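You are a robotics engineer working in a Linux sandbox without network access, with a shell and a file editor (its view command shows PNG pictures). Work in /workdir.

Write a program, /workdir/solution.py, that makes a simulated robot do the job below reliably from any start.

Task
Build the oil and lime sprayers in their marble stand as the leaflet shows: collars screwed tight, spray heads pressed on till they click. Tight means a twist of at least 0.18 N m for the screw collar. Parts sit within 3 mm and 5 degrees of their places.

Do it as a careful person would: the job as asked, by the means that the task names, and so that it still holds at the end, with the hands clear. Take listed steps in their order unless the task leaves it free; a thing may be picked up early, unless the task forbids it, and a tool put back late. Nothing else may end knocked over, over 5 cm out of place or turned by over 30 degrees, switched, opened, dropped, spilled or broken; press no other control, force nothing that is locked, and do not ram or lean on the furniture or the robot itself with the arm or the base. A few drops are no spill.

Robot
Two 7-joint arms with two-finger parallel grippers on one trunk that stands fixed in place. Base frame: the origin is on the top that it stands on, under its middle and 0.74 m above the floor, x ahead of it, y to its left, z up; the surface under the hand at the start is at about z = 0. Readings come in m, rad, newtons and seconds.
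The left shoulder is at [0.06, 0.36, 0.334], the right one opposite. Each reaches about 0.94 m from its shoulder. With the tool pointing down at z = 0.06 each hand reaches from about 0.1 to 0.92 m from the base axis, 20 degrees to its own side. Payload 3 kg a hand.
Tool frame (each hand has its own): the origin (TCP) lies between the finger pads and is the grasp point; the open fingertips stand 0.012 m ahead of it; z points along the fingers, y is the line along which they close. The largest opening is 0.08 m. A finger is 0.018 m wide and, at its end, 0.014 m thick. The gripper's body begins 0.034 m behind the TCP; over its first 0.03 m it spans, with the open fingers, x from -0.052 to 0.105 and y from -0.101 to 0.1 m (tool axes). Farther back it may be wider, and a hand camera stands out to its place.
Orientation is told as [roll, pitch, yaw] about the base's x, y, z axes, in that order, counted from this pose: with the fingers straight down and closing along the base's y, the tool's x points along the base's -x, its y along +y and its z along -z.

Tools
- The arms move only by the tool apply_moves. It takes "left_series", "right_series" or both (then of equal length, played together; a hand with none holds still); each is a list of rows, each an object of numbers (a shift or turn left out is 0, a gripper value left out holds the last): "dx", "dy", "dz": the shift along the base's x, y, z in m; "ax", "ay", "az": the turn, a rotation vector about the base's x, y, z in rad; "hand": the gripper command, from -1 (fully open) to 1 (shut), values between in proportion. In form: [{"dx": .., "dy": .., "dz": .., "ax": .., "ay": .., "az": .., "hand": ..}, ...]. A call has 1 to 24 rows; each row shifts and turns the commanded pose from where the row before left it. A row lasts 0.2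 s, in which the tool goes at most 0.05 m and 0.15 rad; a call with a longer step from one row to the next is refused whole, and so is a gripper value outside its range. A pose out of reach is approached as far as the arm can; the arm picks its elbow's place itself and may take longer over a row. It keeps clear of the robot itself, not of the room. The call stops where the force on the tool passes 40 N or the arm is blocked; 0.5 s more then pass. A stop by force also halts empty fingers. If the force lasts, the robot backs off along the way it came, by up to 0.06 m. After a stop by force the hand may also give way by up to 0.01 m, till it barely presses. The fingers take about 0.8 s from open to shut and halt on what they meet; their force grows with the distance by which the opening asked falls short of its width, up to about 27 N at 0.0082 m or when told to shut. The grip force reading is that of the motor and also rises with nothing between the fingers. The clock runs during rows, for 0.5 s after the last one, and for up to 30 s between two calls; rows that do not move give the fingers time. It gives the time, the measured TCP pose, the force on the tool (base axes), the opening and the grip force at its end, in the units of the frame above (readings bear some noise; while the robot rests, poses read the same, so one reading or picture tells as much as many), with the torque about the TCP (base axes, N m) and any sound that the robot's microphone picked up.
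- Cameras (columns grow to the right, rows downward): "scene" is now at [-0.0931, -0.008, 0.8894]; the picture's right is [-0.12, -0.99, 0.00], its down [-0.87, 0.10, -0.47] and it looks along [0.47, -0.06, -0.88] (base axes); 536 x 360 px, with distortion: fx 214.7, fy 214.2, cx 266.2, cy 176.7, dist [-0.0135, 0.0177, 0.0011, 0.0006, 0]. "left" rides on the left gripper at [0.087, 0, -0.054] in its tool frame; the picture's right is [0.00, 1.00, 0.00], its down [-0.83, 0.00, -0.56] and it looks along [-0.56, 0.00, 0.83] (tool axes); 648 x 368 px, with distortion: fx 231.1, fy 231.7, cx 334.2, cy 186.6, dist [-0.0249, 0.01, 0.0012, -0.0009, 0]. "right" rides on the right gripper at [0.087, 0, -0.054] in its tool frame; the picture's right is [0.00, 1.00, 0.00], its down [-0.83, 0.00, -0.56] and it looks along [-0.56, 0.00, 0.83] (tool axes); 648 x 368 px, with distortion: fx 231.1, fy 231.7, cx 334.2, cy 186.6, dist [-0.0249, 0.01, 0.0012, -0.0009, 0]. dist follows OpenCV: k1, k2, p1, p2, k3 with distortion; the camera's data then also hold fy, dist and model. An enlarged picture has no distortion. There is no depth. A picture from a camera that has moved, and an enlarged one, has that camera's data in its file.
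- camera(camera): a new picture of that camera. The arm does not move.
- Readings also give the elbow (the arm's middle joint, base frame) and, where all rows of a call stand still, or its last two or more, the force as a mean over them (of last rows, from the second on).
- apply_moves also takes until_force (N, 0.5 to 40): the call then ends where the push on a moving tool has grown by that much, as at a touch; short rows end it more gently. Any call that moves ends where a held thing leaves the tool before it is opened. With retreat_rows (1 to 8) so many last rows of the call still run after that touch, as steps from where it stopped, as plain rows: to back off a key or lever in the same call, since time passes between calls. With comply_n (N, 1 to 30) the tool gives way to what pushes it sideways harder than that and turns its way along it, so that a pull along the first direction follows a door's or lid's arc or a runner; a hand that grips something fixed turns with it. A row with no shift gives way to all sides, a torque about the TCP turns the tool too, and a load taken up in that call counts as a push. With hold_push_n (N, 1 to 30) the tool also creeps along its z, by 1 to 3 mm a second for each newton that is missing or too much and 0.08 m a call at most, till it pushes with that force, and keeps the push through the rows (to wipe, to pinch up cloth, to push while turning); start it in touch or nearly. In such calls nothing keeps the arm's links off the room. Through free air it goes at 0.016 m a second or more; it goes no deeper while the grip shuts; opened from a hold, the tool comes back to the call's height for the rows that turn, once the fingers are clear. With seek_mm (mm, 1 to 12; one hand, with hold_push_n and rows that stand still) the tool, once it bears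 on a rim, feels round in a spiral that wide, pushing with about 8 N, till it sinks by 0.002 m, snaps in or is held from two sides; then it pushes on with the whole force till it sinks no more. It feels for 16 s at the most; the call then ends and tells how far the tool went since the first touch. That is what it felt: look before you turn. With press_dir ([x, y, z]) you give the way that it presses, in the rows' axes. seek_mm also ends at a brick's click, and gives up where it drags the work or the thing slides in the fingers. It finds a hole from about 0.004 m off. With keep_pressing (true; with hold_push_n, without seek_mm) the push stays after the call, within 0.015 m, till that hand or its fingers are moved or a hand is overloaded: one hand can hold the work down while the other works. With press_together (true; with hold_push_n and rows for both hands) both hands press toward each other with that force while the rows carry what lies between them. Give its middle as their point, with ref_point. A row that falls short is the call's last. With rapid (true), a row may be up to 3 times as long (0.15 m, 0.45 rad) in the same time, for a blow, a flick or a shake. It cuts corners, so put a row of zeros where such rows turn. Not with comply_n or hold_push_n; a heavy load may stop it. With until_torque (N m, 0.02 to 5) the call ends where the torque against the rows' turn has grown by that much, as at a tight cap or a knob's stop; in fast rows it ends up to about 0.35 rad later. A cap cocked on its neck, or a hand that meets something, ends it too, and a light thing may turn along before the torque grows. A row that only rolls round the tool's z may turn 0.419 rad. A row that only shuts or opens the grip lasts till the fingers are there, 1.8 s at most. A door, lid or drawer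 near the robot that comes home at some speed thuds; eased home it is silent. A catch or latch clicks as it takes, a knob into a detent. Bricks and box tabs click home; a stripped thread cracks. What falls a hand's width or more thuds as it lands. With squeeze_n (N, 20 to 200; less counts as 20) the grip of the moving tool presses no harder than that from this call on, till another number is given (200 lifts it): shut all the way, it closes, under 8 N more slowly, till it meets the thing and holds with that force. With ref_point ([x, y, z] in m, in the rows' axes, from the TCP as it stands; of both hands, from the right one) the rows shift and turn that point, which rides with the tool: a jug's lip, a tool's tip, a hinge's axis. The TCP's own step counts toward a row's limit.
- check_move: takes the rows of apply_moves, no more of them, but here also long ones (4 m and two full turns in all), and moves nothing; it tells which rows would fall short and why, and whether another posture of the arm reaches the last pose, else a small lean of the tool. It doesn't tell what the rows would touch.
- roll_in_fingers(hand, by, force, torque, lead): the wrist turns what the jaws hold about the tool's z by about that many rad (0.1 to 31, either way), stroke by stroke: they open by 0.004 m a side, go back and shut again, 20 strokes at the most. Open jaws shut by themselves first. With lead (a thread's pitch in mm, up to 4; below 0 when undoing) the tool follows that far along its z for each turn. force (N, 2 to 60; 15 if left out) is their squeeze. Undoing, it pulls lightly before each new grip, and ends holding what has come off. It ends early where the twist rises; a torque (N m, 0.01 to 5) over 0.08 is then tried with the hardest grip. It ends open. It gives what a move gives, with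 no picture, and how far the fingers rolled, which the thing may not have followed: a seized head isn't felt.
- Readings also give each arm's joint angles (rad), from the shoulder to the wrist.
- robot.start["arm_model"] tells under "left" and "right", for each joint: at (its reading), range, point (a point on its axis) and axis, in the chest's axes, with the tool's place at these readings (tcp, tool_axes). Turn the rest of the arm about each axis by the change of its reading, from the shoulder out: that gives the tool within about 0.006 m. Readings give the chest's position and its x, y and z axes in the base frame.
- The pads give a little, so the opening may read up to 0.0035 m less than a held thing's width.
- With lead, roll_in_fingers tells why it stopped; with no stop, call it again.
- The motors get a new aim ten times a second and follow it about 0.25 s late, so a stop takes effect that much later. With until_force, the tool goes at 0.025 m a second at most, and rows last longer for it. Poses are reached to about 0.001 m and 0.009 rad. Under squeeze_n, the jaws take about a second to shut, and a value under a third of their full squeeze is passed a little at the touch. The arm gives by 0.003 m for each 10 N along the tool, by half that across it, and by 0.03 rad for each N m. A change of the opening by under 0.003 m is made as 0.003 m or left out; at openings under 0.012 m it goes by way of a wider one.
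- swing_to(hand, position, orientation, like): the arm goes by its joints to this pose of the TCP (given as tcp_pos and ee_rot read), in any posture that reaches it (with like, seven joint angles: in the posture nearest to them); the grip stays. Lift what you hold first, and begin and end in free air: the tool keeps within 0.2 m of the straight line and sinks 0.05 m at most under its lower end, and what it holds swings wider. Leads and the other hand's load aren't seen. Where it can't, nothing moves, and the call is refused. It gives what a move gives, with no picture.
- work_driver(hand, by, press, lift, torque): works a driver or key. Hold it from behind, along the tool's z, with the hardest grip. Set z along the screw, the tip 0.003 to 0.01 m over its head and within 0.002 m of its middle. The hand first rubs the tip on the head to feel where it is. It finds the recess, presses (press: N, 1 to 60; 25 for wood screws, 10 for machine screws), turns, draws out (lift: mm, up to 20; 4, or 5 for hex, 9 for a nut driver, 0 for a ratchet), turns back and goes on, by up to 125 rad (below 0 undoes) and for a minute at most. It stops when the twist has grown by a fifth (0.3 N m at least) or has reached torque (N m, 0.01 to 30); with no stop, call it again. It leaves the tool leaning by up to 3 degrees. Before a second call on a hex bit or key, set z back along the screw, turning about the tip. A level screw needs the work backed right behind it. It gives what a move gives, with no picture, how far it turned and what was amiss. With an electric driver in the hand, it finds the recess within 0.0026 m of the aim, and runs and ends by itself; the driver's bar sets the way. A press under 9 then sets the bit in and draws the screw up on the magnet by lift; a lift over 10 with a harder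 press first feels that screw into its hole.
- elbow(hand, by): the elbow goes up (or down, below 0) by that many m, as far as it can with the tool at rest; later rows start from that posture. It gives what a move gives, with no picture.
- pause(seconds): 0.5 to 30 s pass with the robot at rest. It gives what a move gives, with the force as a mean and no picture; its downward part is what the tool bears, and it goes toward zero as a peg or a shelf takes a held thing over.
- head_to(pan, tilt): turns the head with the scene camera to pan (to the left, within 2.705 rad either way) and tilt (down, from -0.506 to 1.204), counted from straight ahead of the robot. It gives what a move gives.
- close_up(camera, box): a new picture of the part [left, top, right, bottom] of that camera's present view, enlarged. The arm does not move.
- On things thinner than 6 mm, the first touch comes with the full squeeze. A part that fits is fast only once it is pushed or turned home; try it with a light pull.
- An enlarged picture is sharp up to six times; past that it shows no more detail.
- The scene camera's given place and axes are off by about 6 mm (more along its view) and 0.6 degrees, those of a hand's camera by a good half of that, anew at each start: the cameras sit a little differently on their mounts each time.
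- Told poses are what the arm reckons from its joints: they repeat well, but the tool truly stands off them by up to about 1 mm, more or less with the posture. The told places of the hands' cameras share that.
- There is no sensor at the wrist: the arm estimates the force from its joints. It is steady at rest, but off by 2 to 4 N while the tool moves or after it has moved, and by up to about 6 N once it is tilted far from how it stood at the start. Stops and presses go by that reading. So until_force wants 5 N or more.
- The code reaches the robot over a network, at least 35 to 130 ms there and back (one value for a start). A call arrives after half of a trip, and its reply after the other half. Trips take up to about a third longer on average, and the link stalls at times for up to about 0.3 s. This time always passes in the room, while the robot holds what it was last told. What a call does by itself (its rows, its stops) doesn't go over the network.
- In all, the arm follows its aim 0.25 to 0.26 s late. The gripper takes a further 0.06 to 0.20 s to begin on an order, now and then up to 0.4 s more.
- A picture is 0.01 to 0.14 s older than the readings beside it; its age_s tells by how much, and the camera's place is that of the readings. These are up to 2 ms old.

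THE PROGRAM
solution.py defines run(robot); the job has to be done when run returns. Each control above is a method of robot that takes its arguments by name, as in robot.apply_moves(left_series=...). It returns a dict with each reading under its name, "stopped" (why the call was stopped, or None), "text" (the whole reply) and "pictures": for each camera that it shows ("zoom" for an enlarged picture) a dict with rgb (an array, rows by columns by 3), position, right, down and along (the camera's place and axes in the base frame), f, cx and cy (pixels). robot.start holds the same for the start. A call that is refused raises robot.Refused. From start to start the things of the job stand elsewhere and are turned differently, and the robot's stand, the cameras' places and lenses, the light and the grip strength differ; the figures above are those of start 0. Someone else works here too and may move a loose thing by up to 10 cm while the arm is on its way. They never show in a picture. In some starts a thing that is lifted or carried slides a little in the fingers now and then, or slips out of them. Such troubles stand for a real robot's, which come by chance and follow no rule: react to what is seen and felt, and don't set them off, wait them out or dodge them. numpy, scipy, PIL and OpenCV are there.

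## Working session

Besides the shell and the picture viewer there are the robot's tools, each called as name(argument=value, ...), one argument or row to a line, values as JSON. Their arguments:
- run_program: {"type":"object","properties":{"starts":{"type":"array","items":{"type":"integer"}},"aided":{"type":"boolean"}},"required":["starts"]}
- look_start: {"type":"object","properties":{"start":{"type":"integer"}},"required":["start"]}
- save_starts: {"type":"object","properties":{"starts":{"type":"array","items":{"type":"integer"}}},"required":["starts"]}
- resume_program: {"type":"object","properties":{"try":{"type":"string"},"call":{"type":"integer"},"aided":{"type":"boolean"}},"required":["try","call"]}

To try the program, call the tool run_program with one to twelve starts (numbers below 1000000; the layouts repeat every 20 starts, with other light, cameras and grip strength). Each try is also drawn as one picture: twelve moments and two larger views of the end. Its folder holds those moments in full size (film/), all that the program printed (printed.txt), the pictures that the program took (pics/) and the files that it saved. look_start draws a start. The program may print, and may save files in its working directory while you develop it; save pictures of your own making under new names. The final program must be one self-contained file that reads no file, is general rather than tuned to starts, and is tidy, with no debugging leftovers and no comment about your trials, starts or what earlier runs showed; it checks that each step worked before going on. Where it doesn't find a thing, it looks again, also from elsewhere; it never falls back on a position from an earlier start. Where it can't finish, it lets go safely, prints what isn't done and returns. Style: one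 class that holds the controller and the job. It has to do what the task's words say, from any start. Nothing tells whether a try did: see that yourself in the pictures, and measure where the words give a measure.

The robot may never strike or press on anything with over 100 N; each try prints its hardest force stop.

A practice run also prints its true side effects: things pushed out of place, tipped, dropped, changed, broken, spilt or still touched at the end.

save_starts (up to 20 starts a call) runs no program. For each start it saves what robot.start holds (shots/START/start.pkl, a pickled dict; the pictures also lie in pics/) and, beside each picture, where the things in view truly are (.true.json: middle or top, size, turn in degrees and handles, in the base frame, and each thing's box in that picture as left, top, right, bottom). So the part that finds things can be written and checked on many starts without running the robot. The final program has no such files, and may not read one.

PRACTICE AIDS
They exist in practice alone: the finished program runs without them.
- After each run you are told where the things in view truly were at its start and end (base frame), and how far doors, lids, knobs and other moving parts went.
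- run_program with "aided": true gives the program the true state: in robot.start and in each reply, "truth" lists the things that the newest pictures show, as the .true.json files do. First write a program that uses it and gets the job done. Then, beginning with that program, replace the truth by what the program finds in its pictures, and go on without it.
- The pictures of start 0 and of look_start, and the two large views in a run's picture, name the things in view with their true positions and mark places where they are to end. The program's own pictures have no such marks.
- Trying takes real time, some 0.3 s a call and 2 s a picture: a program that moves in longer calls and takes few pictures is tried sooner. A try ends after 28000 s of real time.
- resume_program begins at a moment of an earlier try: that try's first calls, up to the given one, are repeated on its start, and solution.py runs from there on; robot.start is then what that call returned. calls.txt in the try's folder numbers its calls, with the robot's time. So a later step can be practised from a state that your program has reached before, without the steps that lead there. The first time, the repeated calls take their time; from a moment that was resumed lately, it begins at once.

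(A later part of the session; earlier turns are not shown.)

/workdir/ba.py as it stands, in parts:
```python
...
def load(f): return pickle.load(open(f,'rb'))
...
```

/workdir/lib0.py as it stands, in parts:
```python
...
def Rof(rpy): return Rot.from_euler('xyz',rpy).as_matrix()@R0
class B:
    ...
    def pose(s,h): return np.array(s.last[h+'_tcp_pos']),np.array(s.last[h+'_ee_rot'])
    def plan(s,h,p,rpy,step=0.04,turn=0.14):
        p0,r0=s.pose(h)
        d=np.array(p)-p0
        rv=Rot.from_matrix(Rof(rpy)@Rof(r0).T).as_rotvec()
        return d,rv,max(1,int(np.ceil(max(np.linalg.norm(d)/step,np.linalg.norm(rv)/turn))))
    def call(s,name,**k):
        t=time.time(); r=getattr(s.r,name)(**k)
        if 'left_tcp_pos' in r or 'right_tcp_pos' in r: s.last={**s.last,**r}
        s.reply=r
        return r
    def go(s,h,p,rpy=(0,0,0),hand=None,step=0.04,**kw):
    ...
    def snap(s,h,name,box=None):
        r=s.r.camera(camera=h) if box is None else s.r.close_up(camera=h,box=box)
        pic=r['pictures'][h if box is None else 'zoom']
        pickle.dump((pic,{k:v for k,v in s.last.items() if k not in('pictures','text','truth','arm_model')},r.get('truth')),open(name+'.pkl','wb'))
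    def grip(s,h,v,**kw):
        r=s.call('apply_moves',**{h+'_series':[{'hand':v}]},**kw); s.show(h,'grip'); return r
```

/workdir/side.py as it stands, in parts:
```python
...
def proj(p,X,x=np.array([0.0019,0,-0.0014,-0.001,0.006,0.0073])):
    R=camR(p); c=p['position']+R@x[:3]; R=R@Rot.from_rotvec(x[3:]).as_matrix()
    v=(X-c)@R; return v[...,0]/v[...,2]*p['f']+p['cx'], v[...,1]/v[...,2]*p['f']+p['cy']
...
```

View /workdir/my/m.png

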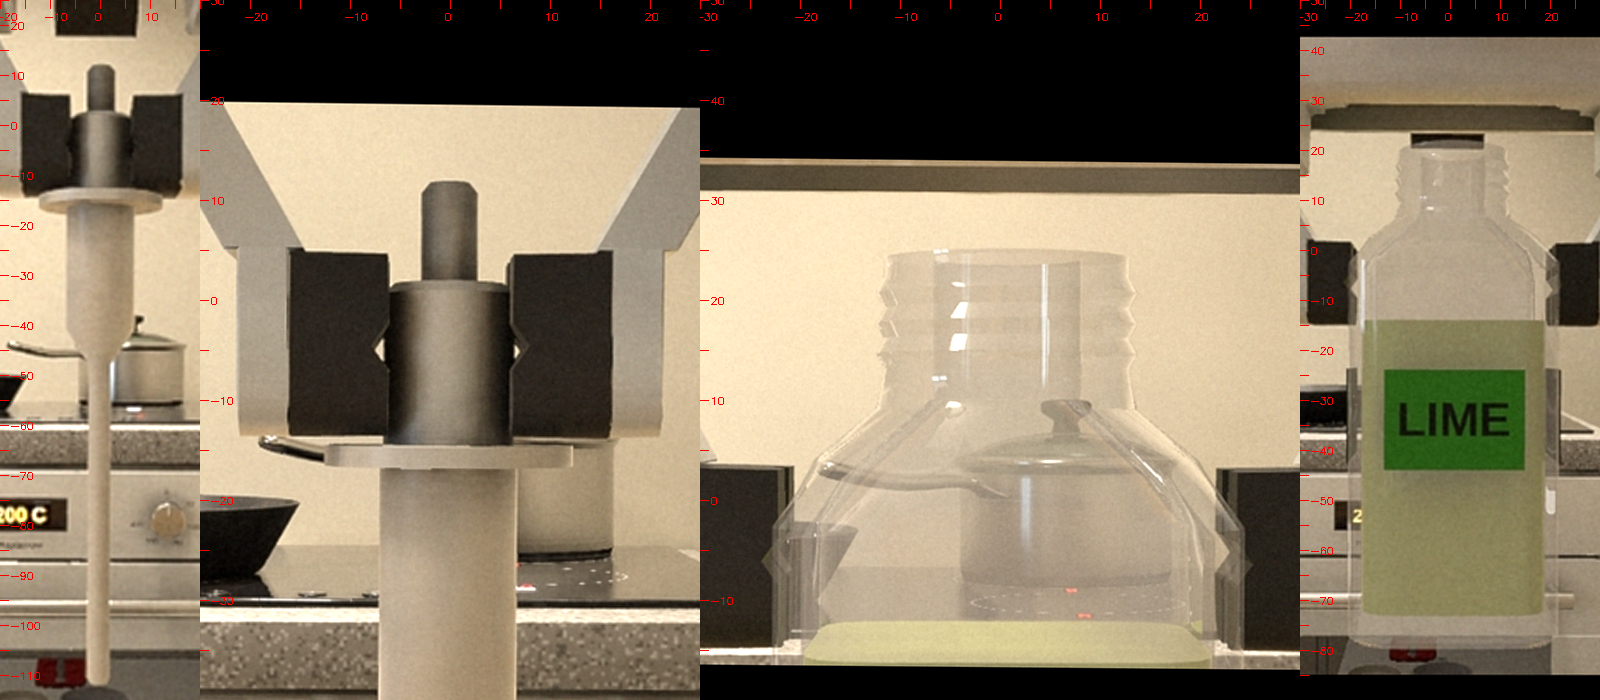

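```bash
cd /workdir; cat > top.py <<'EOF'
import pickle,cv2,numpy as np
from side import proj
p=pickle.load(open('runs/003_start0/stand.pkl','rb'))[0]
xl=np.array([-0.0016,0.0005,-0.001,*np.radians([-0.22,-0.07,-0.6])])
s=8; xs=np.arange(-85,85,1/s); ys=np.arange(48,-48,-1/s); a=np.radians(-141)
U,V=np.meshgrid(xs/1000,ys/1000)
X=np.stack([0.35+U*np.cos(a)-V*np.sin(a),-0.095+U*np.sin(a)+V*np.cos(a),0.03+0*U],-1)
u,v=proj(p,X,xl); im=cv2.remap(p['rgb'][...,::-1].copy(),u.astype('f4'),v.astype('f4'),cv2.INTER_CUBIC)
im=np.clip(im*1.5,0,255).astype('u1')
for k in range(-80,81,10):
    for j in range(-40,41,10): cv2.circle(im,(int((k+85)*s),int((48-j)*s)),1,(0,0,255),-1)
    cv2.putText(im,str(k),(int((k+85)*s)-8,12),0,0.4,(0,0,255))
cv2.imwrite('my/m.png',im)
EOF
python3 top.py
```

```text
(no output)
```

View /workdir/my/m.png

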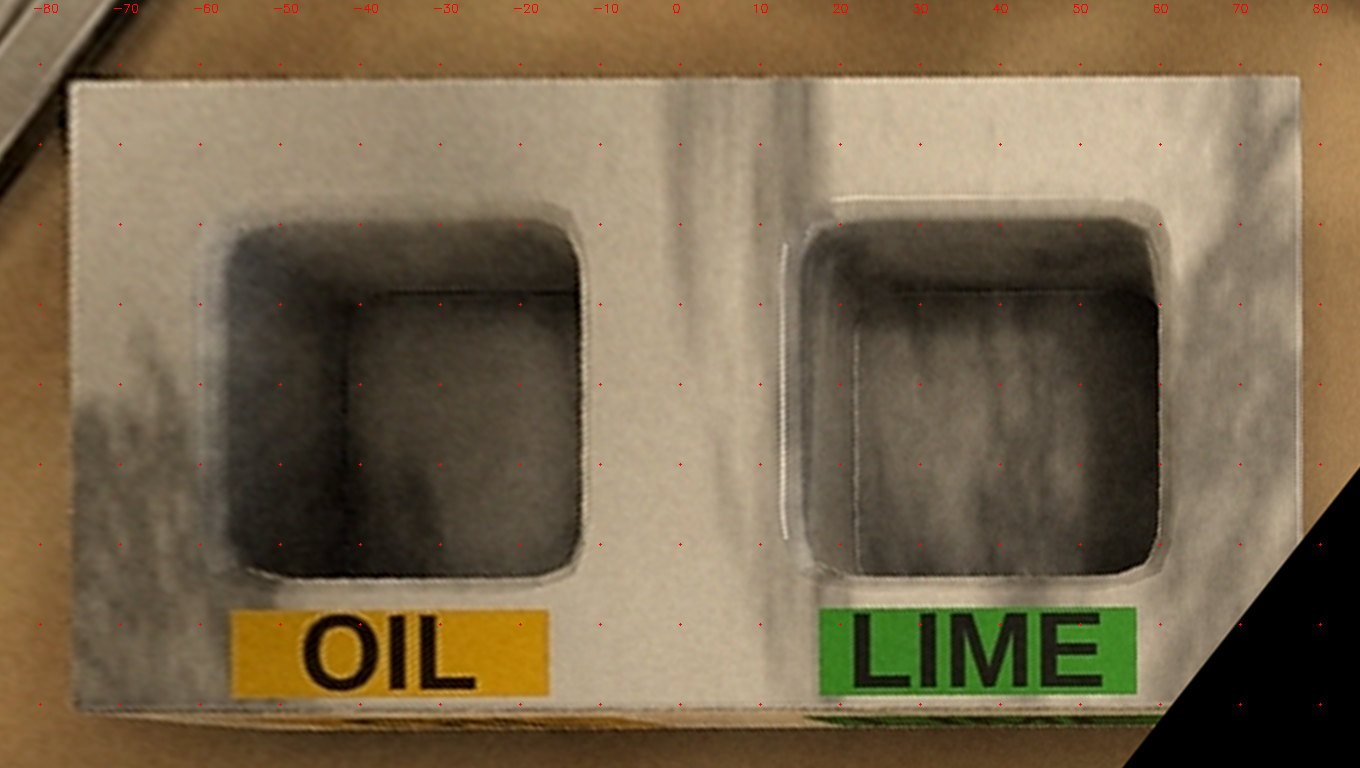

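```bash
cd /workdir; cat lib0.py > solution.py; cat >> solution.py <<'EOF'
np.set_printoptions(precision=1,suppress=True,linewidth=150)
def run(robot):
    b=B(robot); h='left'
    b.go('right',[0.42,-0.62,0.36])
    rng=np.random.default_rng(0)
    cmd=np.r_[robot.start['left_tcp_pos'],robot.start['left_ee_rot']]
    def rows(d,n,extra=0):
        row=dict(zip(['dx','dy','dz','ax','ay','az'],map(float,d/n)))
        b.call('apply_moves',left_series=[row]*n+[{}]*extra)
    def err(T): return (np.r_[b.pose(h)]-T)*1000
    def cam():
        p=robot.close_up(camera=h,box=[280,240,390,325])['pictures']['zoom']; R=Rof(b.pose(h)[1])
        return R.T@(p['position']-b.pose(h)[0])*1000
    for k in range(6):
        T=np.r_[rng.uniform(0.28,0.38),rng.uniform(-0.1,0.1),rng.uniform(0.16,0.22),0,0,0]
        rows(T-cmd,12); cmd=T.copy(); print('arrive',err(T))
        b.call('pause',seconds=0.5); print('  pause',err(T))
        b.call('pause',seconds=2); print('  pause',err(T),cam())
        for j in range(3):
            e=err(T)/1000; rows(-e,1,1); cmd-=e; print('  corr ',err(T),'cmd',(cmd-T)*1000)
        b.call('pause',seconds=2); print('  pause',err(T),cam())
        d=np.array([0,0,-0.01,0,0,0]); T=T+d; cmd+=d; rows(d,4); print('  down ',err(T))
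EOF
```

```text
(no output)
```

run_program(
  starts=[0],
  aided=true,
)

```text
start 0: the program ran to its end; ended at 83 s after 61 calls; force stops 0; side effects: none; picture: runs/006_start0/film.png
truly, at the start (base frame, m): marble stand middle [0.35, -0.095, 0.015], turned -141.0 degrees; oil sprayer bottle middle [0.365, 0.17, 0.056], turned -90.0 degrees; spray pump middle [0.358, -0.26, 0.074], turned -81.0 degrees; lime juice bottle middle [0.365, 0.08, 0.056], turned -90.0 degrees; spray pump middle [0.369, -0.331, 0.074], turned -81.0 degrees; screw collar middle [0.269, -0.27, 0.012], turned -81.0 degrees; screw collar middle [0.281, -0.349, 0.012], turned -81.0 degrees; green spray head middle [0.277, 0.165, 0.013], turned -90.0 degrees; orange napkin middle [0.464, -0.525, 0.019], its own corners [[0.527, -0.49, 0.018], [0.559, -0.611, 0.021], [0.444, -0.645, 0.001], [0.387, -0.42, 0.001]], 38% lying open; pump holder middle [0.364, -0.295, 0.056], turned -81.0 degrees; sprayer leaflet middle [0.566, -0.146, 0.133], turned -87.0 degrees; black tray middle [0.319, -0.302, 0.007], turned -81.0 degrees
truly, at the end (base frame, m): marble stand middle [0.35, -0.095, 0.015], turned -141.0 degrees; spray pump middle [0.358, -0.26, 0.074], turned -81.0 degrees; lime juice bottle middle [0.365, 0.08, 0.056], turned -90.0 degrees; spray pump middle [0.369, -0.331, 0.074], turned -81.0 degrees; screw collar middle [0.269, -0.27, 0.012], turned -81.0 degrees; yellow spray head middle [0.277, 0.085, 0.013], turned -90.0 degrees; screw collar middle [0.281, -0.349, 0.012], turned -81.0 degrees; grey tray middle [0.325, 0.125, 0.007], turned -90.0 degrees; sprayer leaflet middle [0.566, -0.146, 0.133], turned -87.0 degrees; orange napkin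 middle [0.464, -0.525, 0.019], its own corners [[0.527, -0.49, 0.018], [0.559, -0.611, 0.021], [0.444, -0.645, 0.001], [0.387, -0.42, 0.001]], 38% lying open; pump holder middle [0.364, -0.295, 0.056], turned -81.0 degrees; black tray middle [0.319, -0.302, 0.007], turned -81.0 degrees
 -4. ]
  corr  [-0.3 -0.7 -1.   0.   0.   2. ] cmd [-0.1 -0.2 -1.1  0.   0.   3. ]
  pause [-0.3 -0.6 -1.   0.   0.   2. ] [ 87.3   0.8 -52.4]
  down  [ 0.  -0.3 -0.7  0.   0.   0. ]
arrive [-0.8  0.5  0.6 -2.   0.   2. ]
  pause [-0.7  0.4  0.5  0.   0.   2. ]
  pause [-0.7  0.4  0.5  0.   0.   2. ] [ 86.8   0.8 -52.4]
  corr  [-0.7  0.4  0.5  0.   0.   2. ] cmd [ 0.7 -0.4 -0.5  0.   0.  -2. ]
  corr  [ 0.4 -1.  -0.4  0.   0.   2. ] cmd [ 1.3 -0.9 -1.1  0.   0.  -4. ]
  corr  [ 0.5  0.4 -0.4  0.   0.  -7. ] cmd [ 0.9  0.1 -0.7  0.   0.  -6. ]
  pause [ 0.5  0.3 -0.4  0.   0.  -7. ] [ 87.    0.5 -52.4]
  down  [ 0.4  0.3 -0.1  0.   0.  -7. ]
arrive [-1.3  0.3  0.2  0.   2.   0. ]
  pause [-1.4  0.3  0.3  0.   0.   0. ]
  pause [-1.4  0.3  0.3  0.   0.   0. ] [ 87.1   0.6 -52.4]
  corr  [ 0.2  0.3 -0.8  0.   0.   0. ] cmd [ 1.4 -0.3 -0.3  0.   0.   0. ]
  corr  [0.3 0.  0.4 0.  0.  0. ] cmd [ 1.1 -0.6  0.5  0.   0.   0. ]
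  corr  [0.3 0.  0.4 0.  0.  0. ] cmd [ 0.8 -0.6  0.2  0.   0.   0. ]
  pause [0.3 0.  0.4 0.  0.  0. ] [ 87.2   0.8 -52.3]
  down  [-0.2 -0.3  0.2  0.   0.   0. ]
arrive [-0.5  1.1  0.1  0.   2.   0. ]
  pause [-0.8  0.7 -0.1  0.   0.   0. ]
  pause [-0.8  0.7  0.   0.   0.   0. ] [ 87.1   0.4 -52.3]
  corr  [ 0.2  0.5 -0.3  0.   0.   0. ] cmd [ 0.8 -0.7 -0.   0.   0.   0. ]
  corr  [-0.1 -0.6 -0.1  0.   0.   0. ] cmd [ 0.6 -1.3  0.2  0.   0.   0. ]
  corr  [-0.1 -0.6 -0.1  0.   0.   0. ] cmd [ 0.7 -0.7  0.3  0.   0.   0. ]
  pause [-0.1 -0.6 -0.1  0.   0.   0. ] [ 86.8   0.6 -52.1]
  down  [ 0.3  0.3 -0.1  0.   2.   2. ]
arrive [-0.3  0.6 -0.1  2.   0.   0. ]
  pause [-0.1  0.8 -0.1  0.   0.   0. ]
  pause [-0.1  0.8 -0.1  0.   0.   0. ] [ 87.3   0.5 -52.2]
  corr  [-0.3 -0.1 -0.4  0.   0.   0. ] cmd [ 0.1 -0.8  0.1  0.   0.   0. ]
  corr  [-0.2 -0.1 -0.4  0.   0.   0. ] cmd [ 0.5 -0.7  0.5  0.   0.   0. ]
  corr  [-0.2 -0.1 -0.4  0.   0.   0. ] cmd [ 0.7 -0.5  0.8  0.   0.   0. ]
  pause [-0.2 -0.1 -0.4  0.   0.   0. ] [ 87.1   0.3 -52.5]
  down  [-0.1 -0.4  0.4  0.   0.   0. ]
arrive [-0.7  0.9 -0.8 -2.   0.   0. ]
  pause [-0.7  0.9 -0.8  0.   0.   0. ]
  pause [-0.7  0.9 -0.8  0.   0.   0. ] [ 86.9   0.4 -52.3]
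  corr  [ 0.2 -0.2  0.1  0.   0.   0. ] cmd [ 0.7 -0.9  0.8  0.   0.   0. ]
  corr  [ 0.2 -0.2  0.2  0.   0.   0. ] cmd [ 0.4 -0.6  0.7  0.   0.   0. ]
  corr  [ 0.2 -0.2  0.2  0.   0.   0. ] cmd [ 0.2 -0.4  0.5  0.   0.   0. ]
  pause [ 0.2 -0.2  0.2  0.   0.   0. ] [ 86.8   0.4 -52.4]
  down  [ 0.   0.5 -0.3  0.   0.   0. ]
```

```bash
cd /workdir; d=$(ls -d runs/* | tail -1); head -36 $d/printed.txt
```

```text
go [ 0.4 -0.6  0.4] right t 1.8 [0.4193, -0.6202, 0.3604] [-0.004, -0.002, 0.003] F [2.1, 0.6, 0.7] T [0.1, 0.21, 0.04] w 0.0799 0.1 q [-0.375, -0.347, -0.232, 2.356, -0.087, 1.122, -0.557]
arrive [-0.7  0.4 -0.2  2.   0.   2. ]
  pause [-0.3  0.3  0.4  0.   0.   2. ]
  pause [-0.3  0.3  0.3  0.   0.   2. ] [ 86.9   0.6 -52.4]
  corr  [-0.4 -0.5  0.3  0.   0.   2. ] cmd [ 0.3 -0.3 -0.3  0.   0.  -2. ]
  corr  [ 0.8  0.3  0.4  0.   0.  -7. ] cmd [ 0.7  0.1 -0.7  0.   0.  -4. ]
  corr  [-0.3 -0.7 -1.   0.   0.   2. ] cmd [-0.1 -0.2 -1.1  0.   0.   3. ]
  pause [-0.3 -0.6 -1.   0.   0.   2. ] [ 87.3   0.8 -52.4]
  down  [ 0.  -0.3 -0.7  0.   0.   0. ]
arrive [-0.8  0.5  0.6 -2.   0.   2. ]
  pause [-0.7  0.4  0.5  0.   0.   2. ]
  pause [-0.7  0.4  0.5  0.   0.   2. ] [ 86.8   0.8 -52.4]
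  corr  [-0.7  0.4  0.5  0.   0.   2. ] cmd [ 0.7 -0.4 -0.5  0.   0.  -2. ]
  corr  [ 0.4 -1.  -0.4  0.   0.   2. ] cmd [ 1.3 -0.9 -1.1  0.   0.  -4. ]
  corr  [ 0.5  0.4 -0.4  0.   0.  -7. ] cmd [ 0.9  0.1 -0.7  0.   0.  -6. ]
  pause [ 0.5  0.3 -0.4  0.   0.  -7. ] [ 87.    0.5 -52.4]
  down  [ 0.4  0.3 -0.1  0.   0.  -7. ]
arrive [-1.3  0.3  0.2  0.   2.   0. ]
  pause [-1.4  0.3  0.3  0.   0.   0. ]
  pause [-1.4  0.3  0.3  0.   0.   0. ] [ 87.1   0.6 -52.4]
  corr  [ 0.2  0.3 -0.8  0.   0.   0. ] cmd [ 1.4 -0.3 -0.3  0.   0.   0. ]
  corr  [0.3 0.  0.4 0.  0.  0. ] cmd [ 1.1 -0.6  0.5  0.   0.   0. ]
  corr  [0.3 0.  0.4 0.  0.  0. ] cmd [ 0.8 -0.6  0.2  0.   0.   0. ]
  pause [0.3 0.  0.4 0.  0.  0. ] [ 87.2   0.8 -52.3]
  down  [-0.2 -0.3  0.2  0.   0.   0. ]
arrive [-0.5  1.1  0.1  0.   2.   0. ]
  pause [-0.8  0.7 -0.1  0.   0.   0. ]
  pause [-0.8  0.7  0.   0.   0.   0. ] [ 87.1   0.4 -52.3]
  corr  [ 0.2  0.5 -0.3  0.   0.   0. ] cmd [ 0.8 -0.7 -0.   0.   0.   0. ]
  corr  [-0.1 -0.6 -0.1  0.   0.   0. ] cmd [ 0.6 -1.3  0.2  0.   0.   0. ]
  corr  [-0.1 -0.6 -0.1  0.   0.   0. ] cmd [ 0.7 -0.7  0.3  0.   0.   0. ]
  pause [-0.1 -0.6 -0.1  0.   0.   0. ] [ 86.8   0.6 -52.1]
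  down  [ 0.3  0.3 -0.1  0.   2.   2. ]
arrive [-0.3  0.6 -0.1  2.   0.   0. ]
  pause [-0.1  0.8 -0.1  0.   0.   0. ]
  pause [-0.1  0.8 -0.1  0.   0.   0. ] [ 87.3   0.5 -52.2]
```

```bash
cd /workdir; cat >> lib0.py <<'EOF'
    def rel(s,h,d,n,tag='rel',**kw):
        d=np.r_[d,np.zeros(6-len(d))]
        row=dict(zip(['dx','dy','dz','ax','ay','az'],map(float,d/n)))
        r=s.call('apply_moves',**{h+'_series':[row]*n},**kw); s.say(h,tag,r); return r
    def say(s,h,tag,r):
        l=s.last
        extra=[x for x in r['text'].split('\n') if not x.startswith(('left','right','chest','head pan','clock'))]
        print(tag,'t',l['clock'],l[h+'_tcp_pos'],l[h+'_ee_rot'],'F',l[h+'_contact_force'],'Tz',l[h+'_ft_torque'][2],'w',l[h+'_gripper_width'],extra)
    def fine(s,h,p,yaw):
        for k in range(3):
            d,rv,n=s.plan(h,p,(0,0,yaw))
            if np.linalg.norm(d)<0.0005: break
            s.call('apply_moves',**{h+'_series':[dict(zip(['dx','dy','dz','ax','ay','az'],map(float,np.r_[d,rv]/n)))]*n+[{}]})
    def tr(s,*keys):
        return [(t['name'],t['centre'],t.get('yaw'),t.get('tilt'),t.get('foot_top_z')) for t in s.last['truth'] if any(k in t['name'] for k in keys)]
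def W(w): return 1-2*w/0.08
EOF
cat lib0.py > solution.py; cat >> solution.py <<'EOF'
def run(robot):
    b=B(robot); h='left'; b.show=lambda *a:None
    b.go('right',[0.42,-0.62,0.36])
    a=np.radians(-141); S=np.array([0.35,-0.095]); u=np.array([np.cos(a),np.sin(a)])
    P=[S-0.037*u,S+0.037*u]; yaw=a+np.pi/2
    for p,q in zip([(0.365,0.17),(0.365,0.08)],P):
        b.go(h,[*p,0.22],hand=W(0.06)); b.go(h,[*p,0.09],step=0.03); b.fine(h,[*p,0.080],0); b.grip(h,1)
        b.go(h,[*p,0.20],step=0.02); b.go(h,[*q,0.20],(0,0,yaw),step=0.02); b.go(h,[*q,0.115],(0,0,yaw),step=0.02); b.fine(h,[*q,0.112],yaw)
        b.rel(h,[0,0,-0.04],12,'bottle down',until_force=8); print(b.tr('bottle','stand'))
        b.rel(h,[0,0,-0.01],5,'bottle down',until_force=20); print(b.tr('bottle','stand'))
        b.grip(h,W(0.056)); b.rel(h,[0,0,0.12],5); robot.camera(camera=h);print(b.tr('bottle','stand'))
    for p,q in zip([(0.358,-0.26),(0.369,-0.331)],P):
        b.go(h,[*p,0.22],hand=W(0.03)); b.go(h,[*p,0.13],step=0.03); b.fine(h,[*p,0.123],0); b.grip(h,1)
        b.rel(h,[0,0,0.13],8); b.go(h,[*q,0.25],(0,0,yaw),step=0.02); b.fine(h,[*q,0.23],yaw); b.snap(h,'pump_over',[170,0,494,330])
        b.rel(h,[0,0,-0.065],8,'pump in',until_force=8); b.fine(h,[*q,0.165],yaw)
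        b.rel(h,[0,0,-0.05],16,'pump down',until_force=8); print(b.tr('pump','bottle'))
        b.rel(h,[0,0,-0.01],5,'pump down',until_force=15); print(b.tr('pump','bottle'))
        b.grip(h,W(0.03)); b.rel(h,[0,0,0.08],5); robot.camera(camera=h);print(b.tr('pump','bottle'))
EOF
```

```text
(no output)
```

run_program(
  starts=[0],
  aided=true,
)

```text
start 0: the program ran to its end; ended at 97 s after 65 calls; force stops 0; side effects: none; picture: runs/007_start0/film.png
truly, at the start (base frame, m): marble stand middle [0.35, -0.095, 0.015], turned -141.0 degrees; oil sprayer bottle middle [0.365, 0.17, 0.056], turned -90.0 degrees; spray pump middle [0.358, -0.26, 0.074], turned -81.0 degrees; lime juice bottle middle [0.365, 0.08, 0.056], turned -90.0 degrees; spray pump middle [0.369, -0.331, 0.074], turned -81.0 degrees; screw collar middle [0.269, -0.27, 0.012], turned -81.0 degrees; screw collar middle [0.281, -0.349, 0.012], turned -81.0 degrees; green spray head middle [0.277, 0.165, 0.013], turned -90.0 degrees; orange napkin middle [0.464, -0.525, 0.019], its own corners [[0.527, -0.49, 0.018], [0.559, -0.611, 0.021], [0.444, -0.645, 0.001], [0.387, -0.42, 0.001]], 38% lying open; pump holder middle [0.364, -0.295, 0.056], turned -81.0 degrees; sprayer leaflet middle [0.566, -0.146, 0.133], turned -87.0 degrees; black tray middle [0.319, -0.302, 0.007], turned -81.0 degrees
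truly, at the end (base frame, m): marble stand middle [0.35, -0.095, 0.015], turned -141.0 degrees; oil sprayer bottle middle [0.378, -0.072, 0.06], turned -141.0 degrees; spray pump middle [0.379, -0.072, 0.079], turned -131.0 degrees; lime juice bottle middle [0.321, -0.118, 0.06], turned -141.0 degrees; spray pump middle [0.322, -0.118, 0.079], turned -131.0 degrees; screw collar middle [0.269, -0.27, 0.012], turned -81.0 degrees; yellow spray head middle [0.277, 0.085, 0.013], turned -90.0 degrees; screw collar middle [0.281, -0.349, 0.012], turned -81.0 degrees; green spray head middle [0.277, 0.165, 0.013], turned -90.0 degrees; pump holder middle [0.364, -0.295, 0.056], turned -81.0 degrees; sprayer leaflet middle [0.566, -0.146, 0.133], turned -87.0 degrees; black tray middle [0.319, -0.302, 0.007], turned -81.0 degrees; grey tray middle [0.325, 0.125, 0.007], turned -90.0 degrees; orange napkin middle [0.464, -0.525, 0.019], its own corners [[0.527, -0.49, 0.018], [0.559, -0.611, 0.021], [0.444, -0.645, 0.001], [0.387, -0.42, 0.001]], 38% lying open
0.321, -0.118, 0.06], -141.0, 0, [0.008, 0.112]), ('spray pump', [0.369, -0.331, 0.074], -81.0, 0, [0.013, 0.135]), ('pump holder', [0.364, -0.295, 0.056], -81.0, 0, [0.004, 0.107])]
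rel t 69.5 [0.3787, -0.0721, 0.2085] [-0.005, -0.003, -0.894] F [2.1, 0.0, -1.4] Tz 0.07 w 0.03 []
[('oil sprayer bottle', [0.378, -0.072, 0.06], -141.0, 0, [0.008, 0.112]), ('spray pump', [0.379, -0.072, 0.079], -131.0, 0, [0.018, 0.14]), ('lime juice bottle', [0.321, -0.118, 0.06], -141.0, 0, [0.008, 0.112]), ('spray pump', [0.369, -0.331, 0.074], -81.0, 0, [0.013, 0.135]), ('pump holder', [0.364, -0.295, 0.056], -81.0, 0, [0.004, 0.107])]
rel t 78.9 [0.3689, -0.3307, 0.2518] [0.003, 0.0, 0.0] F [1.1, 0.0, 0.7] Tz -0.16 w 0.0119 []
pump in t 85.8 [0.3213, -0.118, 0.1655] [0.002, 0.0, -0.889] F [1.6, -1.7, 0.8] Tz 0.16 w 0.0119 []
pump down t 92.2 [0.3212, -0.1183, 0.1271] [0.004, 0.004, -0.886] F [1.8, 0.1, -0.4] Tz -0.12 w 0.0119 ["stopped in row 15 (left hand): the force on the tool changed by as much as was asked; the commanded pose now lies on the row's line, as far along as the tool got"]
[('oil sprayer bottle', [0.378, -0.072, 0.06], -141.0, 0, [0.008, 0.112]), ('spray pump', [0.379, -0.072, 0.079], -131.0, 0, [0.018, 0.14]), ('lime juice bottle', [0.321, -0.118, 0.06], -141.0, 0, [0.008, 0.112]), ('spray pump', [0.321, -0.119, 0.079], -131.0, 0, [0.018, 0.14]), ('pump holder', [0.364, -0.295, 0.056], -81.0, 0, [0.004, 0.107])]
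pump down t 93.8 [0.3214, -0.1187, 0.127] [0.004, -0.002, -0.889] F [1.3, -1.8, -0.3] Tz -0.04 w 0.0119 ["stopped in row 5 (left hand): the force on the tool changed by as much as was asked; the commanded pose now lies on the row's line, as far along as the tool got"]
[('oil sprayer bottle', [0.378, -0.072, 0.06], -141.0, 0, [0.008, 0.112]), ('spray pump', [0.379, -0.072, 0.079], -131.0, 0, [0.018, 0.14]), ('lime juice bottle', [0.321, -0.118, 0.06], -141.0, 0, [0.008, 0.112]), ('spray pump', [0.321, -0.119, 0.079], -130.0, 1, [0.018, 0.14]), ('pump holder', [0.364, -0.295, 0.056], -81.0, 0, [0.004, 0.107])]
rel t 96.5 [0.3203, -0.1177, 0.2071] [-0.003, 0.003, -0.888] F [1.1, -1.8, -2.3] Tz 0.0 w 0.03 []
[('oil sprayer bottle', [0.378, -0.072, 0.06], -141.0, 0, [0.008, 0.112]), ('spray pump', [0.379, -0.072, 0.079], -131.0, 0, [0.018, 0.14]), ('lime juice bottle', [0.321, -0.118, 0.06], -141.0, 0, [0.008, 0.112]), ('spray pump', [0.322, -0.118, 0.079], -131.0, 0, [0.018, 0.14]), ('pump holder', [0.364, -0.295, 0.056], -81.0, 0, [0.004, 0.107])]
```

```bash
cd /workdir; d=$(ls -d runs/* | tail -1); echo $d; head -14 $d/printed.txt; tail -2 $d/calls.txt
```

```text
runs/007_start0
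bottle down t 18.0 [0.3778, -0.0718, 0.0844] [0.005, 0.002, -0.89] F [1.7, -2.6, -3.1] Tz 0.09 w 0.0439 ["stopped in row 10 (left hand): the force on the tool changed by as much as was asked; the commanded pose now lies on the row's line, as far along as the tool got"]
[('marble stand', [0.35, -0.095, 0.015], -141.0, 0, [0.0, 0.03]), ('oil sprayer bottle', [0.378, -0.072, 0.06], -141.0, 0, [0.008, 0.112]), ('lime juice bottle', [0.365, 0.08, 0.056], -90.0, 0, [0.004, 0.108])]
bottle down t 19.6 [0.3782, -0.072, 0.0843] [0.002, 0.002, -0.892] F [1.1, -1.4, -1.5] Tz 0.05 w 0.0439 ["stopped in row 5 (left hand): the force on the tool changed by as much as was asked; the commanded pose now lies on the row's line, as far along as the tool got"]
[('marble stand', [0.35, -0.095, 0.015], -141.0, 0, [0.0, 0.03]), ('oil sprayer bottle', [0.378, -0.072, 0.06], -141.0, 0, [0.008, 0.112]), ('lime juice bottle', [0.365, 0.08, 0.056], -90.0, 0, [0.004, 0.108])]
rel t 22.2 [0.3778, -0.0719, 0.2043] [0.002, 0.002, -0.892] F [1.1, -1.1, -1.5] Tz 0.01 w 0.0558 []
[('marble stand', [0.35, -0.095, 0.015], -141.0, 0, [0.0, 0.03]), ('oil sprayer bottle', [0.378, -0.072, 0.06], -141.0, 0, [0.008, 0.112]), ('lime juice bottle', [0.365, 0.08, 0.056], -90.0, 0, [0.004, 0.108])]
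bottle down t 40.2 [0.3212, -0.1177, 0.084] [0.004, 0.0, -0.894] F [0.2, 0.0, -3.0] Tz 0.03 w 0.0439 ["stopped in row 10 (left hand): the force on the tool changed by as much as was asked; the commanded pose now lies on the row's line, as far along as the tool got"]
[('marble stand', [0.35, -0.095, 0.015], -141.0, 0, [0.0, 0.03]), ('oil sprayer bottle', [0.378, -0.072, 0.06], -141.0, 0, [0.008, 0.112]), ('lime juice bottle', [0.321, -0.118, 0.06], -141.0, 0, [0.008, 0.112])]
bottle down t 42.0 [0.3215, -0.1183, 0.0838] [0.004, 0.0, -0.894] F [0.4, 0.4, -0.7] Tz 0.07 w 0.0439 ["stopped in row 5 (left hand): the force on the tool changed by as much as was asked; the commanded pose now lies on the row's line, as far along as the tool got"]
[('marble stand', [0.35, -0.095, 0.015], -141.0, 0, [0.0, 0.03]), ('oil sprayer bottle', [0.378, -0.072, 0.06], -141.0, 0, [0.008, 0.112]), ('lime juice bottle', [0.321, -0.119, 0.06], -141.0, 0, [0.008, 0.112])]
rel t 44.7 [0.3208, -0.1179, 0.2036] [0.004, -0.002, -0.894] F [1.4, -1.5, -1.4] Tz -0.13 w 0.0558 []
[('marble stand', [0.35, -0.095, 0.015], -141.0, 0, [0.0, 0.03]), ('oil sprayer bottle', [0.378, -0.072, 0.06], -141.0, 0, [0.008, 0.112]), ('lime juice bottle', [0.321, -0.118, 0.06], -141.0, 0, [0.008, 0.112])]
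rel t 53.2 [0.3577, -0.2598, 0.2524] [-0.002, -0.002, -0.002] F [0.9, -0.9, -0.6] Tz -0.08 w 0.0119 []
pump in t 61.9 [0.379, -0.0715, 0.1647] [-0.007, 0.002, -0.892] F [2.1, -2.1, -0.7] Tz 0.21 w 0.0119 []
64 96.5 s apply_moves
65 96.6 s camera
```

```bash
cd /workdir; cat lib0.py > solution.py; cat >> solution.py <<'EOF'
def run(robot):
    b=B(robot); h='left'; b.show=lambda *a:None
    b.call('pause',seconds=0.5)
    a=np.radians(-141); S=np.array([0.35,-0.095]); u=np.array([np.cos(a),np.sin(a)])
    P=[S-0.037*u,S+0.037*u]; yaw=a+np.pi/2
    def T(): 
        r=robot.camera(camera='scene'); b.last['truth']=r['truth']; print('   ',b.tr('collar','stand','bottle'))
    for p,q in zip([(0.269,-0.27)],P):
        b.go(h,[*p,0.20],hand=W(0.046)); b.go(h,[*p,0.035],step=0.03); b.fine(h,[*p,0.0185],0); b.grip(h,1)
        b.rel(h,[0,0,0.17],8); b.go(h,[*q,0.19],(0,0,yaw),step=0.02); b.fine(h,[*q,0.16],yaw); b.snap(h,'collar_over',[220,120,450,330])
        b.rel(h,[0,0,-0.05],16,'collar down',until_force=6); T()
        r=b.call('roll_in_fingers',hand=h,by=12,force=15,torque=0.25,lead=3); b.say(h,'roll',r); T()
        r=b.call('roll_in_fingers',hand=h,by=12,force=15,torque=0.25,lead=3); b.say(h,'roll',r); T()
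        b.grip(h,W(0.046)); b.rel(h,[0,0,0.05],5); b.snap(h,'collar_on',[220,120,450,330]); T()
EOF
```

```text
(no output)
```

resume_program(
  try="runs/007_start0",
  call=65,
  aided=true,
)

```text
start 0: the program ran to its end; ended at 200 s after 22 calls; force stops 0; side effects: none; picture: runs/008_start0/film.png
truly, at the start (base frame, m): marble stand middle [0.35, -0.095, 0.015], turned -141.0 degrees; oil sprayer bottle middle [0.365, 0.17, 0.056], turned -90.0 degrees; spray pump middle [0.358, -0.26, 0.074], turned -81.0 degrees; lime juice bottle middle [0.365, 0.08, 0.056], turned -90.0 degrees; spray pump middle [0.369, -0.331, 0.074], turned -81.0 degrees; screw collar middle [0.269, -0.27, 0.012], turned -81.0 degrees; screw collar middle [0.281, -0.349, 0.012], turned -81.0 degrees; green spray head middle [0.277, 0.165, 0.013], turned -90.0 degrees; orange napkin middle [0.464, -0.525, 0.019], its own corners [[0.527, -0.49, 0.018], [0.559, -0.611, 0.021], [0.444, -0.645, 0.001], [0.387, -0.42, 0.001]], 38% lying open; pump holder middle [0.364, -0.295, 0.056], turned -81.0 degrees; sprayer leaflet middle [0.566, -0.146, 0.133], turned -87.0 degrees; black tray middle [0.319, -0.302, 0.007], turned -81.0 degrees
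truly, at the end (base frame, m): marble stand middle [0.35, -0.095, 0.015], turned -141.0 degrees; oil sprayer bottle middle [0.379, -0.071, 0.06], turned -141.0 degrees; spray pump middle [0.379, -0.072, 0.079], turned -132.0 degrees; lime juice bottle middle [0.321, -0.118, 0.06], turned -141.0 degrees; spray pump middle [0.322, -0.118, 0.079], turned -131.0 degrees; screw collar middle [0.379, -0.071, 0.109], turned -142.0 degrees; yellow spray head middle [0.277, 0.085, 0.013], turned -90.0 degrees; screw collar middle [0.281, -0.349, 0.012], turned -81.0 degrees; green spray head middle [0.277, 0.165, 0.013], turned -90.0 degrees; sprayer leaflet middle [0.566, -0.146, 0.133], turned -87.0 degrees; pump holder middle [0.364, -0.295, 0.056], turned -81.0 degrees; grey tray middle [0.325, 0.125, 0.007], turned -90.0 degrees; black tray middle [0.319, -0.302, 0.007], turned -81.0 degrees; orange napkin middle [0.464, -0.525, 0.019], its own corners [[0.527, -0.49, 0.018], [0.559, -0.611, 0.021], [0.444, -0.645, 0.001], [0.387, -0.42, 0.001]], 38% lying open
rel t 107.6 [0.2688, -0.2693, 0.1889] [-0.003, 0.0, 0.0] F [2.7, 0.2, -0.1] Tz 0.04 w 0.0327 []
collar down t 115.7 [0.3788, -0.0716, 0.1246] [-0.007, 0.002, -0.892] F [0.8, -0.3, -1.3] Tz -0.05 w 0.0327 ["stopped in row 13 (left hand): the force on the tool changed by as much as was asked; the commanded pose now lies on the row's line, as far along as the tool got"]
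    [('marble stand', [0.35, -0.095, 0.015], -141.0, 0, [0.0, 0.03]), ('oil sprayer bottle', [0.378, -0.072, 0.06], -140.0, 0, [0.008, 0.112]), ('lime juice bottle', [0.321, -0.118, 0.06], -141.0, 0, [0.008, 0.112]), ('screw collar', [0.378, -0.072, 0.118], -130.0, 0, [0.11, 0.126]), ('screw collar', [0.281, -0.349, 0.012], -81.0, 0, [0.004, 0.02])]
roll t 158.2 [0.3784, -0.0709, 0.12] [-0.005, -0.003, 2.81] F [1.5, -1.8, -1.3] Tz -0.1 w 0.0505 ['fingers rolled: 12.008', 'strokes: 5']
    [('marble stand', [0.35, -0.095, 0.015], -141.0, 0, [0.0, 0.03]), ('oil sprayer bottle', [0.379, -0.072, 0.06], -142.0, 0, [0.008, 0.112]), ('lime juice bottle', [0.321, -0.118, 0.06], -141.0, 0, [0.008, 0.112]), ('screw collar', [0.379, -0.072, 0.112], -94.0, 0, [0.104, 0.12]), ('screw collar', [0.281, -0.349, 0.012], -81.0, 0, [0.004, 0.02])]
roll t 197.3 [0.3782, -0.0709, 0.1172] [-0.009, -0.009, 2.377] F [0.6, 1.4, -1.6] Tz 0.14 w 0.0502 ['fingers rolled: 7.313', 'strokes: 4', 'stopped: the twist at the wrist rose to the torque asked for']
    [('marble stand', [0.35, -0.095, 0.015], -141.0, 0, [0.0, 0.03]), ('oil sprayer bottle', [0.379, -0.071, 0.06], -141.0, 0, [0.008, 0.112]), ('lime juice bottle', [0.321, -0.118, 0.06], -141.0, 0, [0.008, 0.112]), ('screw collar', [0.379, -0.071, 0.109], -142.0, 0, [0.101, 0.117]), ('screw collar', [0.281, -0.349, 0.012], -81.0, 0, [0.004, 0.02])]
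rel t 199.8 [0.3784, -0.0707, 0.1669] [-0.007, -0.009, 2.377] F [0.5, -0.8, -2.8] Tz 0.03 w 0.0462 []
    [('marble stand', [0.35, -0.095, 0.015], -141.0, 0, [0.0, 0.03]), ('oil sprayer bottle', [0.379, -0.071, 0.06], -141.0, 0, [0.008, 0.112]), ('lime juice bottle', [0.321, -0.118, 0.06], -141.0, 0, [0.008, 0.112]), ('screw collar', [0.379, -0.071, 0.109], -142.0, 0, [0.101, 0.117]), ('screw collar', [0.281, -0.349, 0.012], -81.0, 0, [0.004, 0.02])]
```

```bash
cd /workdir; d=$(ls -d runs/* | tail -1); echo $d; head -6 $d/printed.txt; tail -12 $d/calls.txt
```

```text
runs/008_start0
rel t 107.6 [0.2688, -0.2693, 0.1889] [-0.003, 0.0, 0.0] F [2.7, 0.2, -0.1] Tz 0.04 w 0.0327 []
collar down t 115.7 [0.3788, -0.0716, 0.1246] [-0.007, 0.002, -0.892] F [0.8, -0.3, -1.3] Tz -0.05 w 0.0327 ["stopped in row 13 (left hand): the force on the tool changed by as much as was asked; the commanded pose now lies on the row's line, as far along as the tool got"]
    [('marble stand', [0.35, -0.095, 0.015], -141.0, 0, [0.0, 0.03]), ('oil sprayer bottle', [0.378, -0.072, 0.06], -140.0, 0, [0.008, 0.112]), ('lime juice bottle', [0.321, -0.118, 0.06], -141.0, 0, [0.008, 0.112]), ('screw collar', [0.378, -0.072, 0.118], -130.0, 0, [0.11, 0.126]), ('screw collar', [0.281, -0.349, 0.012], -81.0, 0, [0.004, 0.02])]
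roll t 158.2 [0.3784, -0.0709, 0.12] [-0.005, -0.003, 2.81] F [1.5, -1.8, -1.3] Tz -0.1 w 0.0505 ['fingers rolled: 12.008', 'strokes: 5']
    [('marble stand', [0.35, -0.095, 0.015], -141.0, 0, [0.0, 0.03]), ('oil sprayer bottle', [0.379, -0.072, 0.06], -142.0, 0, [0.008, 0.112]), ('lime juice bottle', [0.321, -0.118, 0.06], -141.0, 0, [0.008, 0.112]), ('screw collar', [0.379, -0.072, 0.112], -94.0, 0, [0.104, 0.12]), ('screw collar', [0.281, -0.349, 0.012], -81.0, 0, [0.004, 0.02])]
roll t 197.3 [0.3782, -0.0709, 0.1172] [-0.009, -0.009, 2.377] F [0.6, 1.4, -1.6] Tz 0.14 w 0.0502 ['fingers rolled: 7.313', 'strokes: 4', 'stopped: the twist at the wrist rose to the torque asked for']
76 112.4 s apply_moves
77 112.5 s close_up
78 115.7 s apply_moves
79 115.8 s camera
80 158.2 s roll_in_fingers
81 158.3 s camera
82 197.3 s roll_in_fingers
83 197.3 s camera
84 198.3 s apply_moves
85 199.8 s apply_moves
86 199.9 s close_up
87 200.0 s camera
```

```bash
cd /workdir; cat lib0.py > solution.py; cat >> solution.py <<'EOF'
def run(robot):
    b=B(robot); h='left'; b.show=lambda *a:None
    b.call('pause',seconds=0.5)
    def T(): 
        r=robot.camera(camera='scene'); b.last['truth']=r['truth']; return [(t[0][:6],t[2],t[4][1]) for t in b.tr('collar','stand','oil') if t[1][0]>0.3]
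    def m(tag):
        r=b.call('pause',seconds=1); print(tag,r[h+'_ee_rot'][2],r[h+'_joint angles'][6],r[h+'_ft_torque'][2],r[h+'_contact_force'],r[h+'_grasp_force'],T(),[x for x in b.txt.split('\n') if not x.startswith(('left','right','chest','head pan','clock'))])
    def turn(a):
        b.txt=b.call('apply_moves',left_series=[{'az':a/2}]*2)['text']
    b.txt=''
    m('open')
    for k in range(3): turn(-0.03); m('free')
    b.grip(h,1); m('shut')
    for k in range(22): turn(-0.03); m('turn')
    b.grip(h,W(0.046)); m('open')
    for k in range(2): turn(-0.03); m('free')
EOF
```

```text
(no output)
```

resume_program(
  try="runs/008_start0",
  call=82,
  aided=true,
)

```text
start 0: the program ran to its end; ended at 276 s after 90 calls; force stops 0; side effects: none; picture: runs/009_start0/film.png
truly, at the start (base frame, m): marble stand middle [0.35, -0.095, 0.015], turned -141.0 degrees; oil sprayer bottle middle [0.365, 0.17, 0.056], turned -90.0 degrees; spray pump middle [0.358, -0.26, 0.074], turned -81.0 degrees; lime juice bottle middle [0.365, 0.08, 0.056], turned -90.0 degrees; spray pump middle [0.369, -0.331, 0.074], turned -81.0 degrees; screw collar middle [0.269, -0.27, 0.012], turned -81.0 degrees; screw collar middle [0.281, -0.349, 0.012], turned -81.0 degrees; green spray head middle [0.277, 0.165, 0.013], turned -90.0 degrees; orange napkin middle [0.464, -0.525, 0.019], its own corners [[0.527, -0.49, 0.018], [0.559, -0.611, 0.021], [0.444, -0.645, 0.001], [0.387, -0.42, 0.001]], 38% lying open; pump holder middle [0.364, -0.295, 0.056], turned -81.0 degrees; sprayer leaflet middle [0.566, -0.146, 0.133], turned -87.0 degrees; black tray middle [0.319, -0.302, 0.007], turned -81.0 degrees
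truly, at the end (base frame, m): marble stand middle [0.35, -0.095, 0.015], turned -141.0 degrees; oil sprayer bottle middle [0.379, -0.072, 0.06], turned -143.0 degrees; spray pump middle [0.379, -0.072, 0.079], turned -135.0 degrees; lime juice bottle middle [0.321, -0.118, 0.06], turned -141.0 degrees; spray pump middle [0.321, -0.118, 0.079], turned -131.0 degrees; screw collar middle [0.379, -0.072, 0.109], turned -148.0 degrees; yellow spray head middle [0.277, 0.085, 0.013], turned -90.0 degrees; screw collar middle [0.281, -0.349, 0.012], turned -81.0 degrees; green spray head middle [0.277, 0.165, 0.013], turned -90.0 degrees; sprayer leaflet middle [0.566, -0.146, 0.133], turned -87.0 degrees; grey tray middle [0.325, 0.125, 0.007], turned -90.0 degrees; pump holder middle [0.364, -0.295, 0.056], turned -81.0 degrees; black tray middle [0.319, -0.302, 0.007], turned -81.0 degrees; orange napkin middle [0.464, -0.525, 0.019], its own corners [[0.527, -0.49, 0.018], [0.559, -0.611, 0.021], [0.444, -0.645, 0.001], [0.387, -0.42, 0.001]], 38% lying open
, 0.112), ('screw ', -144.0, 0.117)] []
turn 2.082 -2.766 0.07 [0.5, -0.7, -0.8] 27.3 [('marble', -141.0, 0.03), ('oil sp', -143.0, 0.112), ('screw ', -144.0, 0.117)] []
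turn 2.055 -2.793 0.0 [2.4, -0.4, 0.4] 27.0 [('marble', -141.0, 0.03), ('oil sp', -143.0, 0.112), ('screw ', -144.0, 0.117)] []
turn 2.024 -2.813 -0.04 [1.4, -0.5, -1.2] 26.8 [('marble', -141.0, 0.03), ('oil sp', -143.0, 0.112), ('screw ', -144.0, 0.117)] []
turn 1.991 -2.845 -0.03 [1.3, 1.1, 0.6] 26.8 [('marble', -141.0, 0.03), ('oil sp', -143.0, 0.112), ('screw ', -144.0, 0.117)] []
turn 1.962 -2.871 0.13 [-0.6, -1.3, -0.9] 27.1 [('marble', -141.0, 0.03), ('oil sp', -143.0, 0.112), ('screw ', -144.0, 0.117)] []
turn 1.937 -2.894 0.18 [-0.2, -1.9, -2.5] 26.8 [('marble', -141.0, 0.03), ('oil sp', -143.0, 0.112), ('screw ', -145.0, 0.117)] []
turn 1.909 -2.92 0.17 [1.3, -1.3, -1.8] 26.9 [('marble', -141.0, 0.03), ('oil sp', -143.0, 0.112), ('screw ', -145.0, 0.117)] []
turn 1.878 -2.95 0.18 [1.9, -1.7, -1.1] 26.9 [('marble', -141.0, 0.03), ('oil sp', -143.0, 0.112), ('screw ', -146.0, 0.117)] []
turn 1.847 -2.978 0.25 [1.2, -1.0, -0.2] 26.7 [('marble', -141.0, 0.03), ('oil sp', -143.0, 0.112), ('screw ', -146.0, 0.117)] []
turn 1.819 -3.0 0.34 [-0.1, -1.4, 0.6] 26.5 [('marble', -141.0, 0.03), ('oil sp', -143.0, 0.112), ('screw ', -147.0, 0.117)] []
turn 1.786 -3.03 0.28 [2.3, -1.0, -1.5] 27.7 [('marble', -141.0, 0.03), ('oil sp', -143.0, 0.112), ('screw ', -147.0, 0.117)] []
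turn 1.761 -3.053 0.31 [1.8, -0.4, -0.9] 27.0 [('marble', -141.0, 0.03), ('oil sp', -143.0, 0.112), ('screw ', -147.0, 0.117)] []
turn 1.728 -3.082 0.35 [2.7, -0.1, 0.2] 27.5 [('marble', -141.0, 0.03), ('oil sp', -143.0, 0.112), ('screw ', -148.0, 0.117)] []
turn 1.697 -3.108 0.34 [-0.3, -0.9, -0.8] 27.4 [('marble', -141.0, 0.03), ('oil sp', -143.0, 0.112), ('screw ', -148.0, 0.117)] []
turn 1.668 -3.135 0.34 [-0.6, -0.5, -1.0] 26.7 [('marble', -141.0, 0.03), ('oil sp', -143.0, 0.112), ('screw ', -148.0, 0.117)] []
turn 1.641 -3.157 0.32 [-0.4, -0.4, -1.3] 26.6 [('marble', -141.0, 0.03), ('oil sp', -143.0, 0.112), ('screw ', -148.0, 0.117)] []
open 1.63 -3.166 0.11 [-0.3, 0.1, -1.2] 0.0 [('marble', -141.0, 0.03), ('oil sp', -143.0, 0.112), ('screw ', -148.0, 0.117)] []
free 1.604 -3.19 0.02 [0.8, -0.6, -1.5] 0.1 [('marble', -141.0, 0.03), ('oil sp', -143.0, 0.112), ('screw ', -148.0, 0.117)] []
free 1.571 -3.22 0.0 [0.4, -1.3, -2.4] 0.0 [('marble', -141.0, 0.03), ('oil sp', -143.0, 0.112), ('screw ', -148.0, 0.117)] []
```

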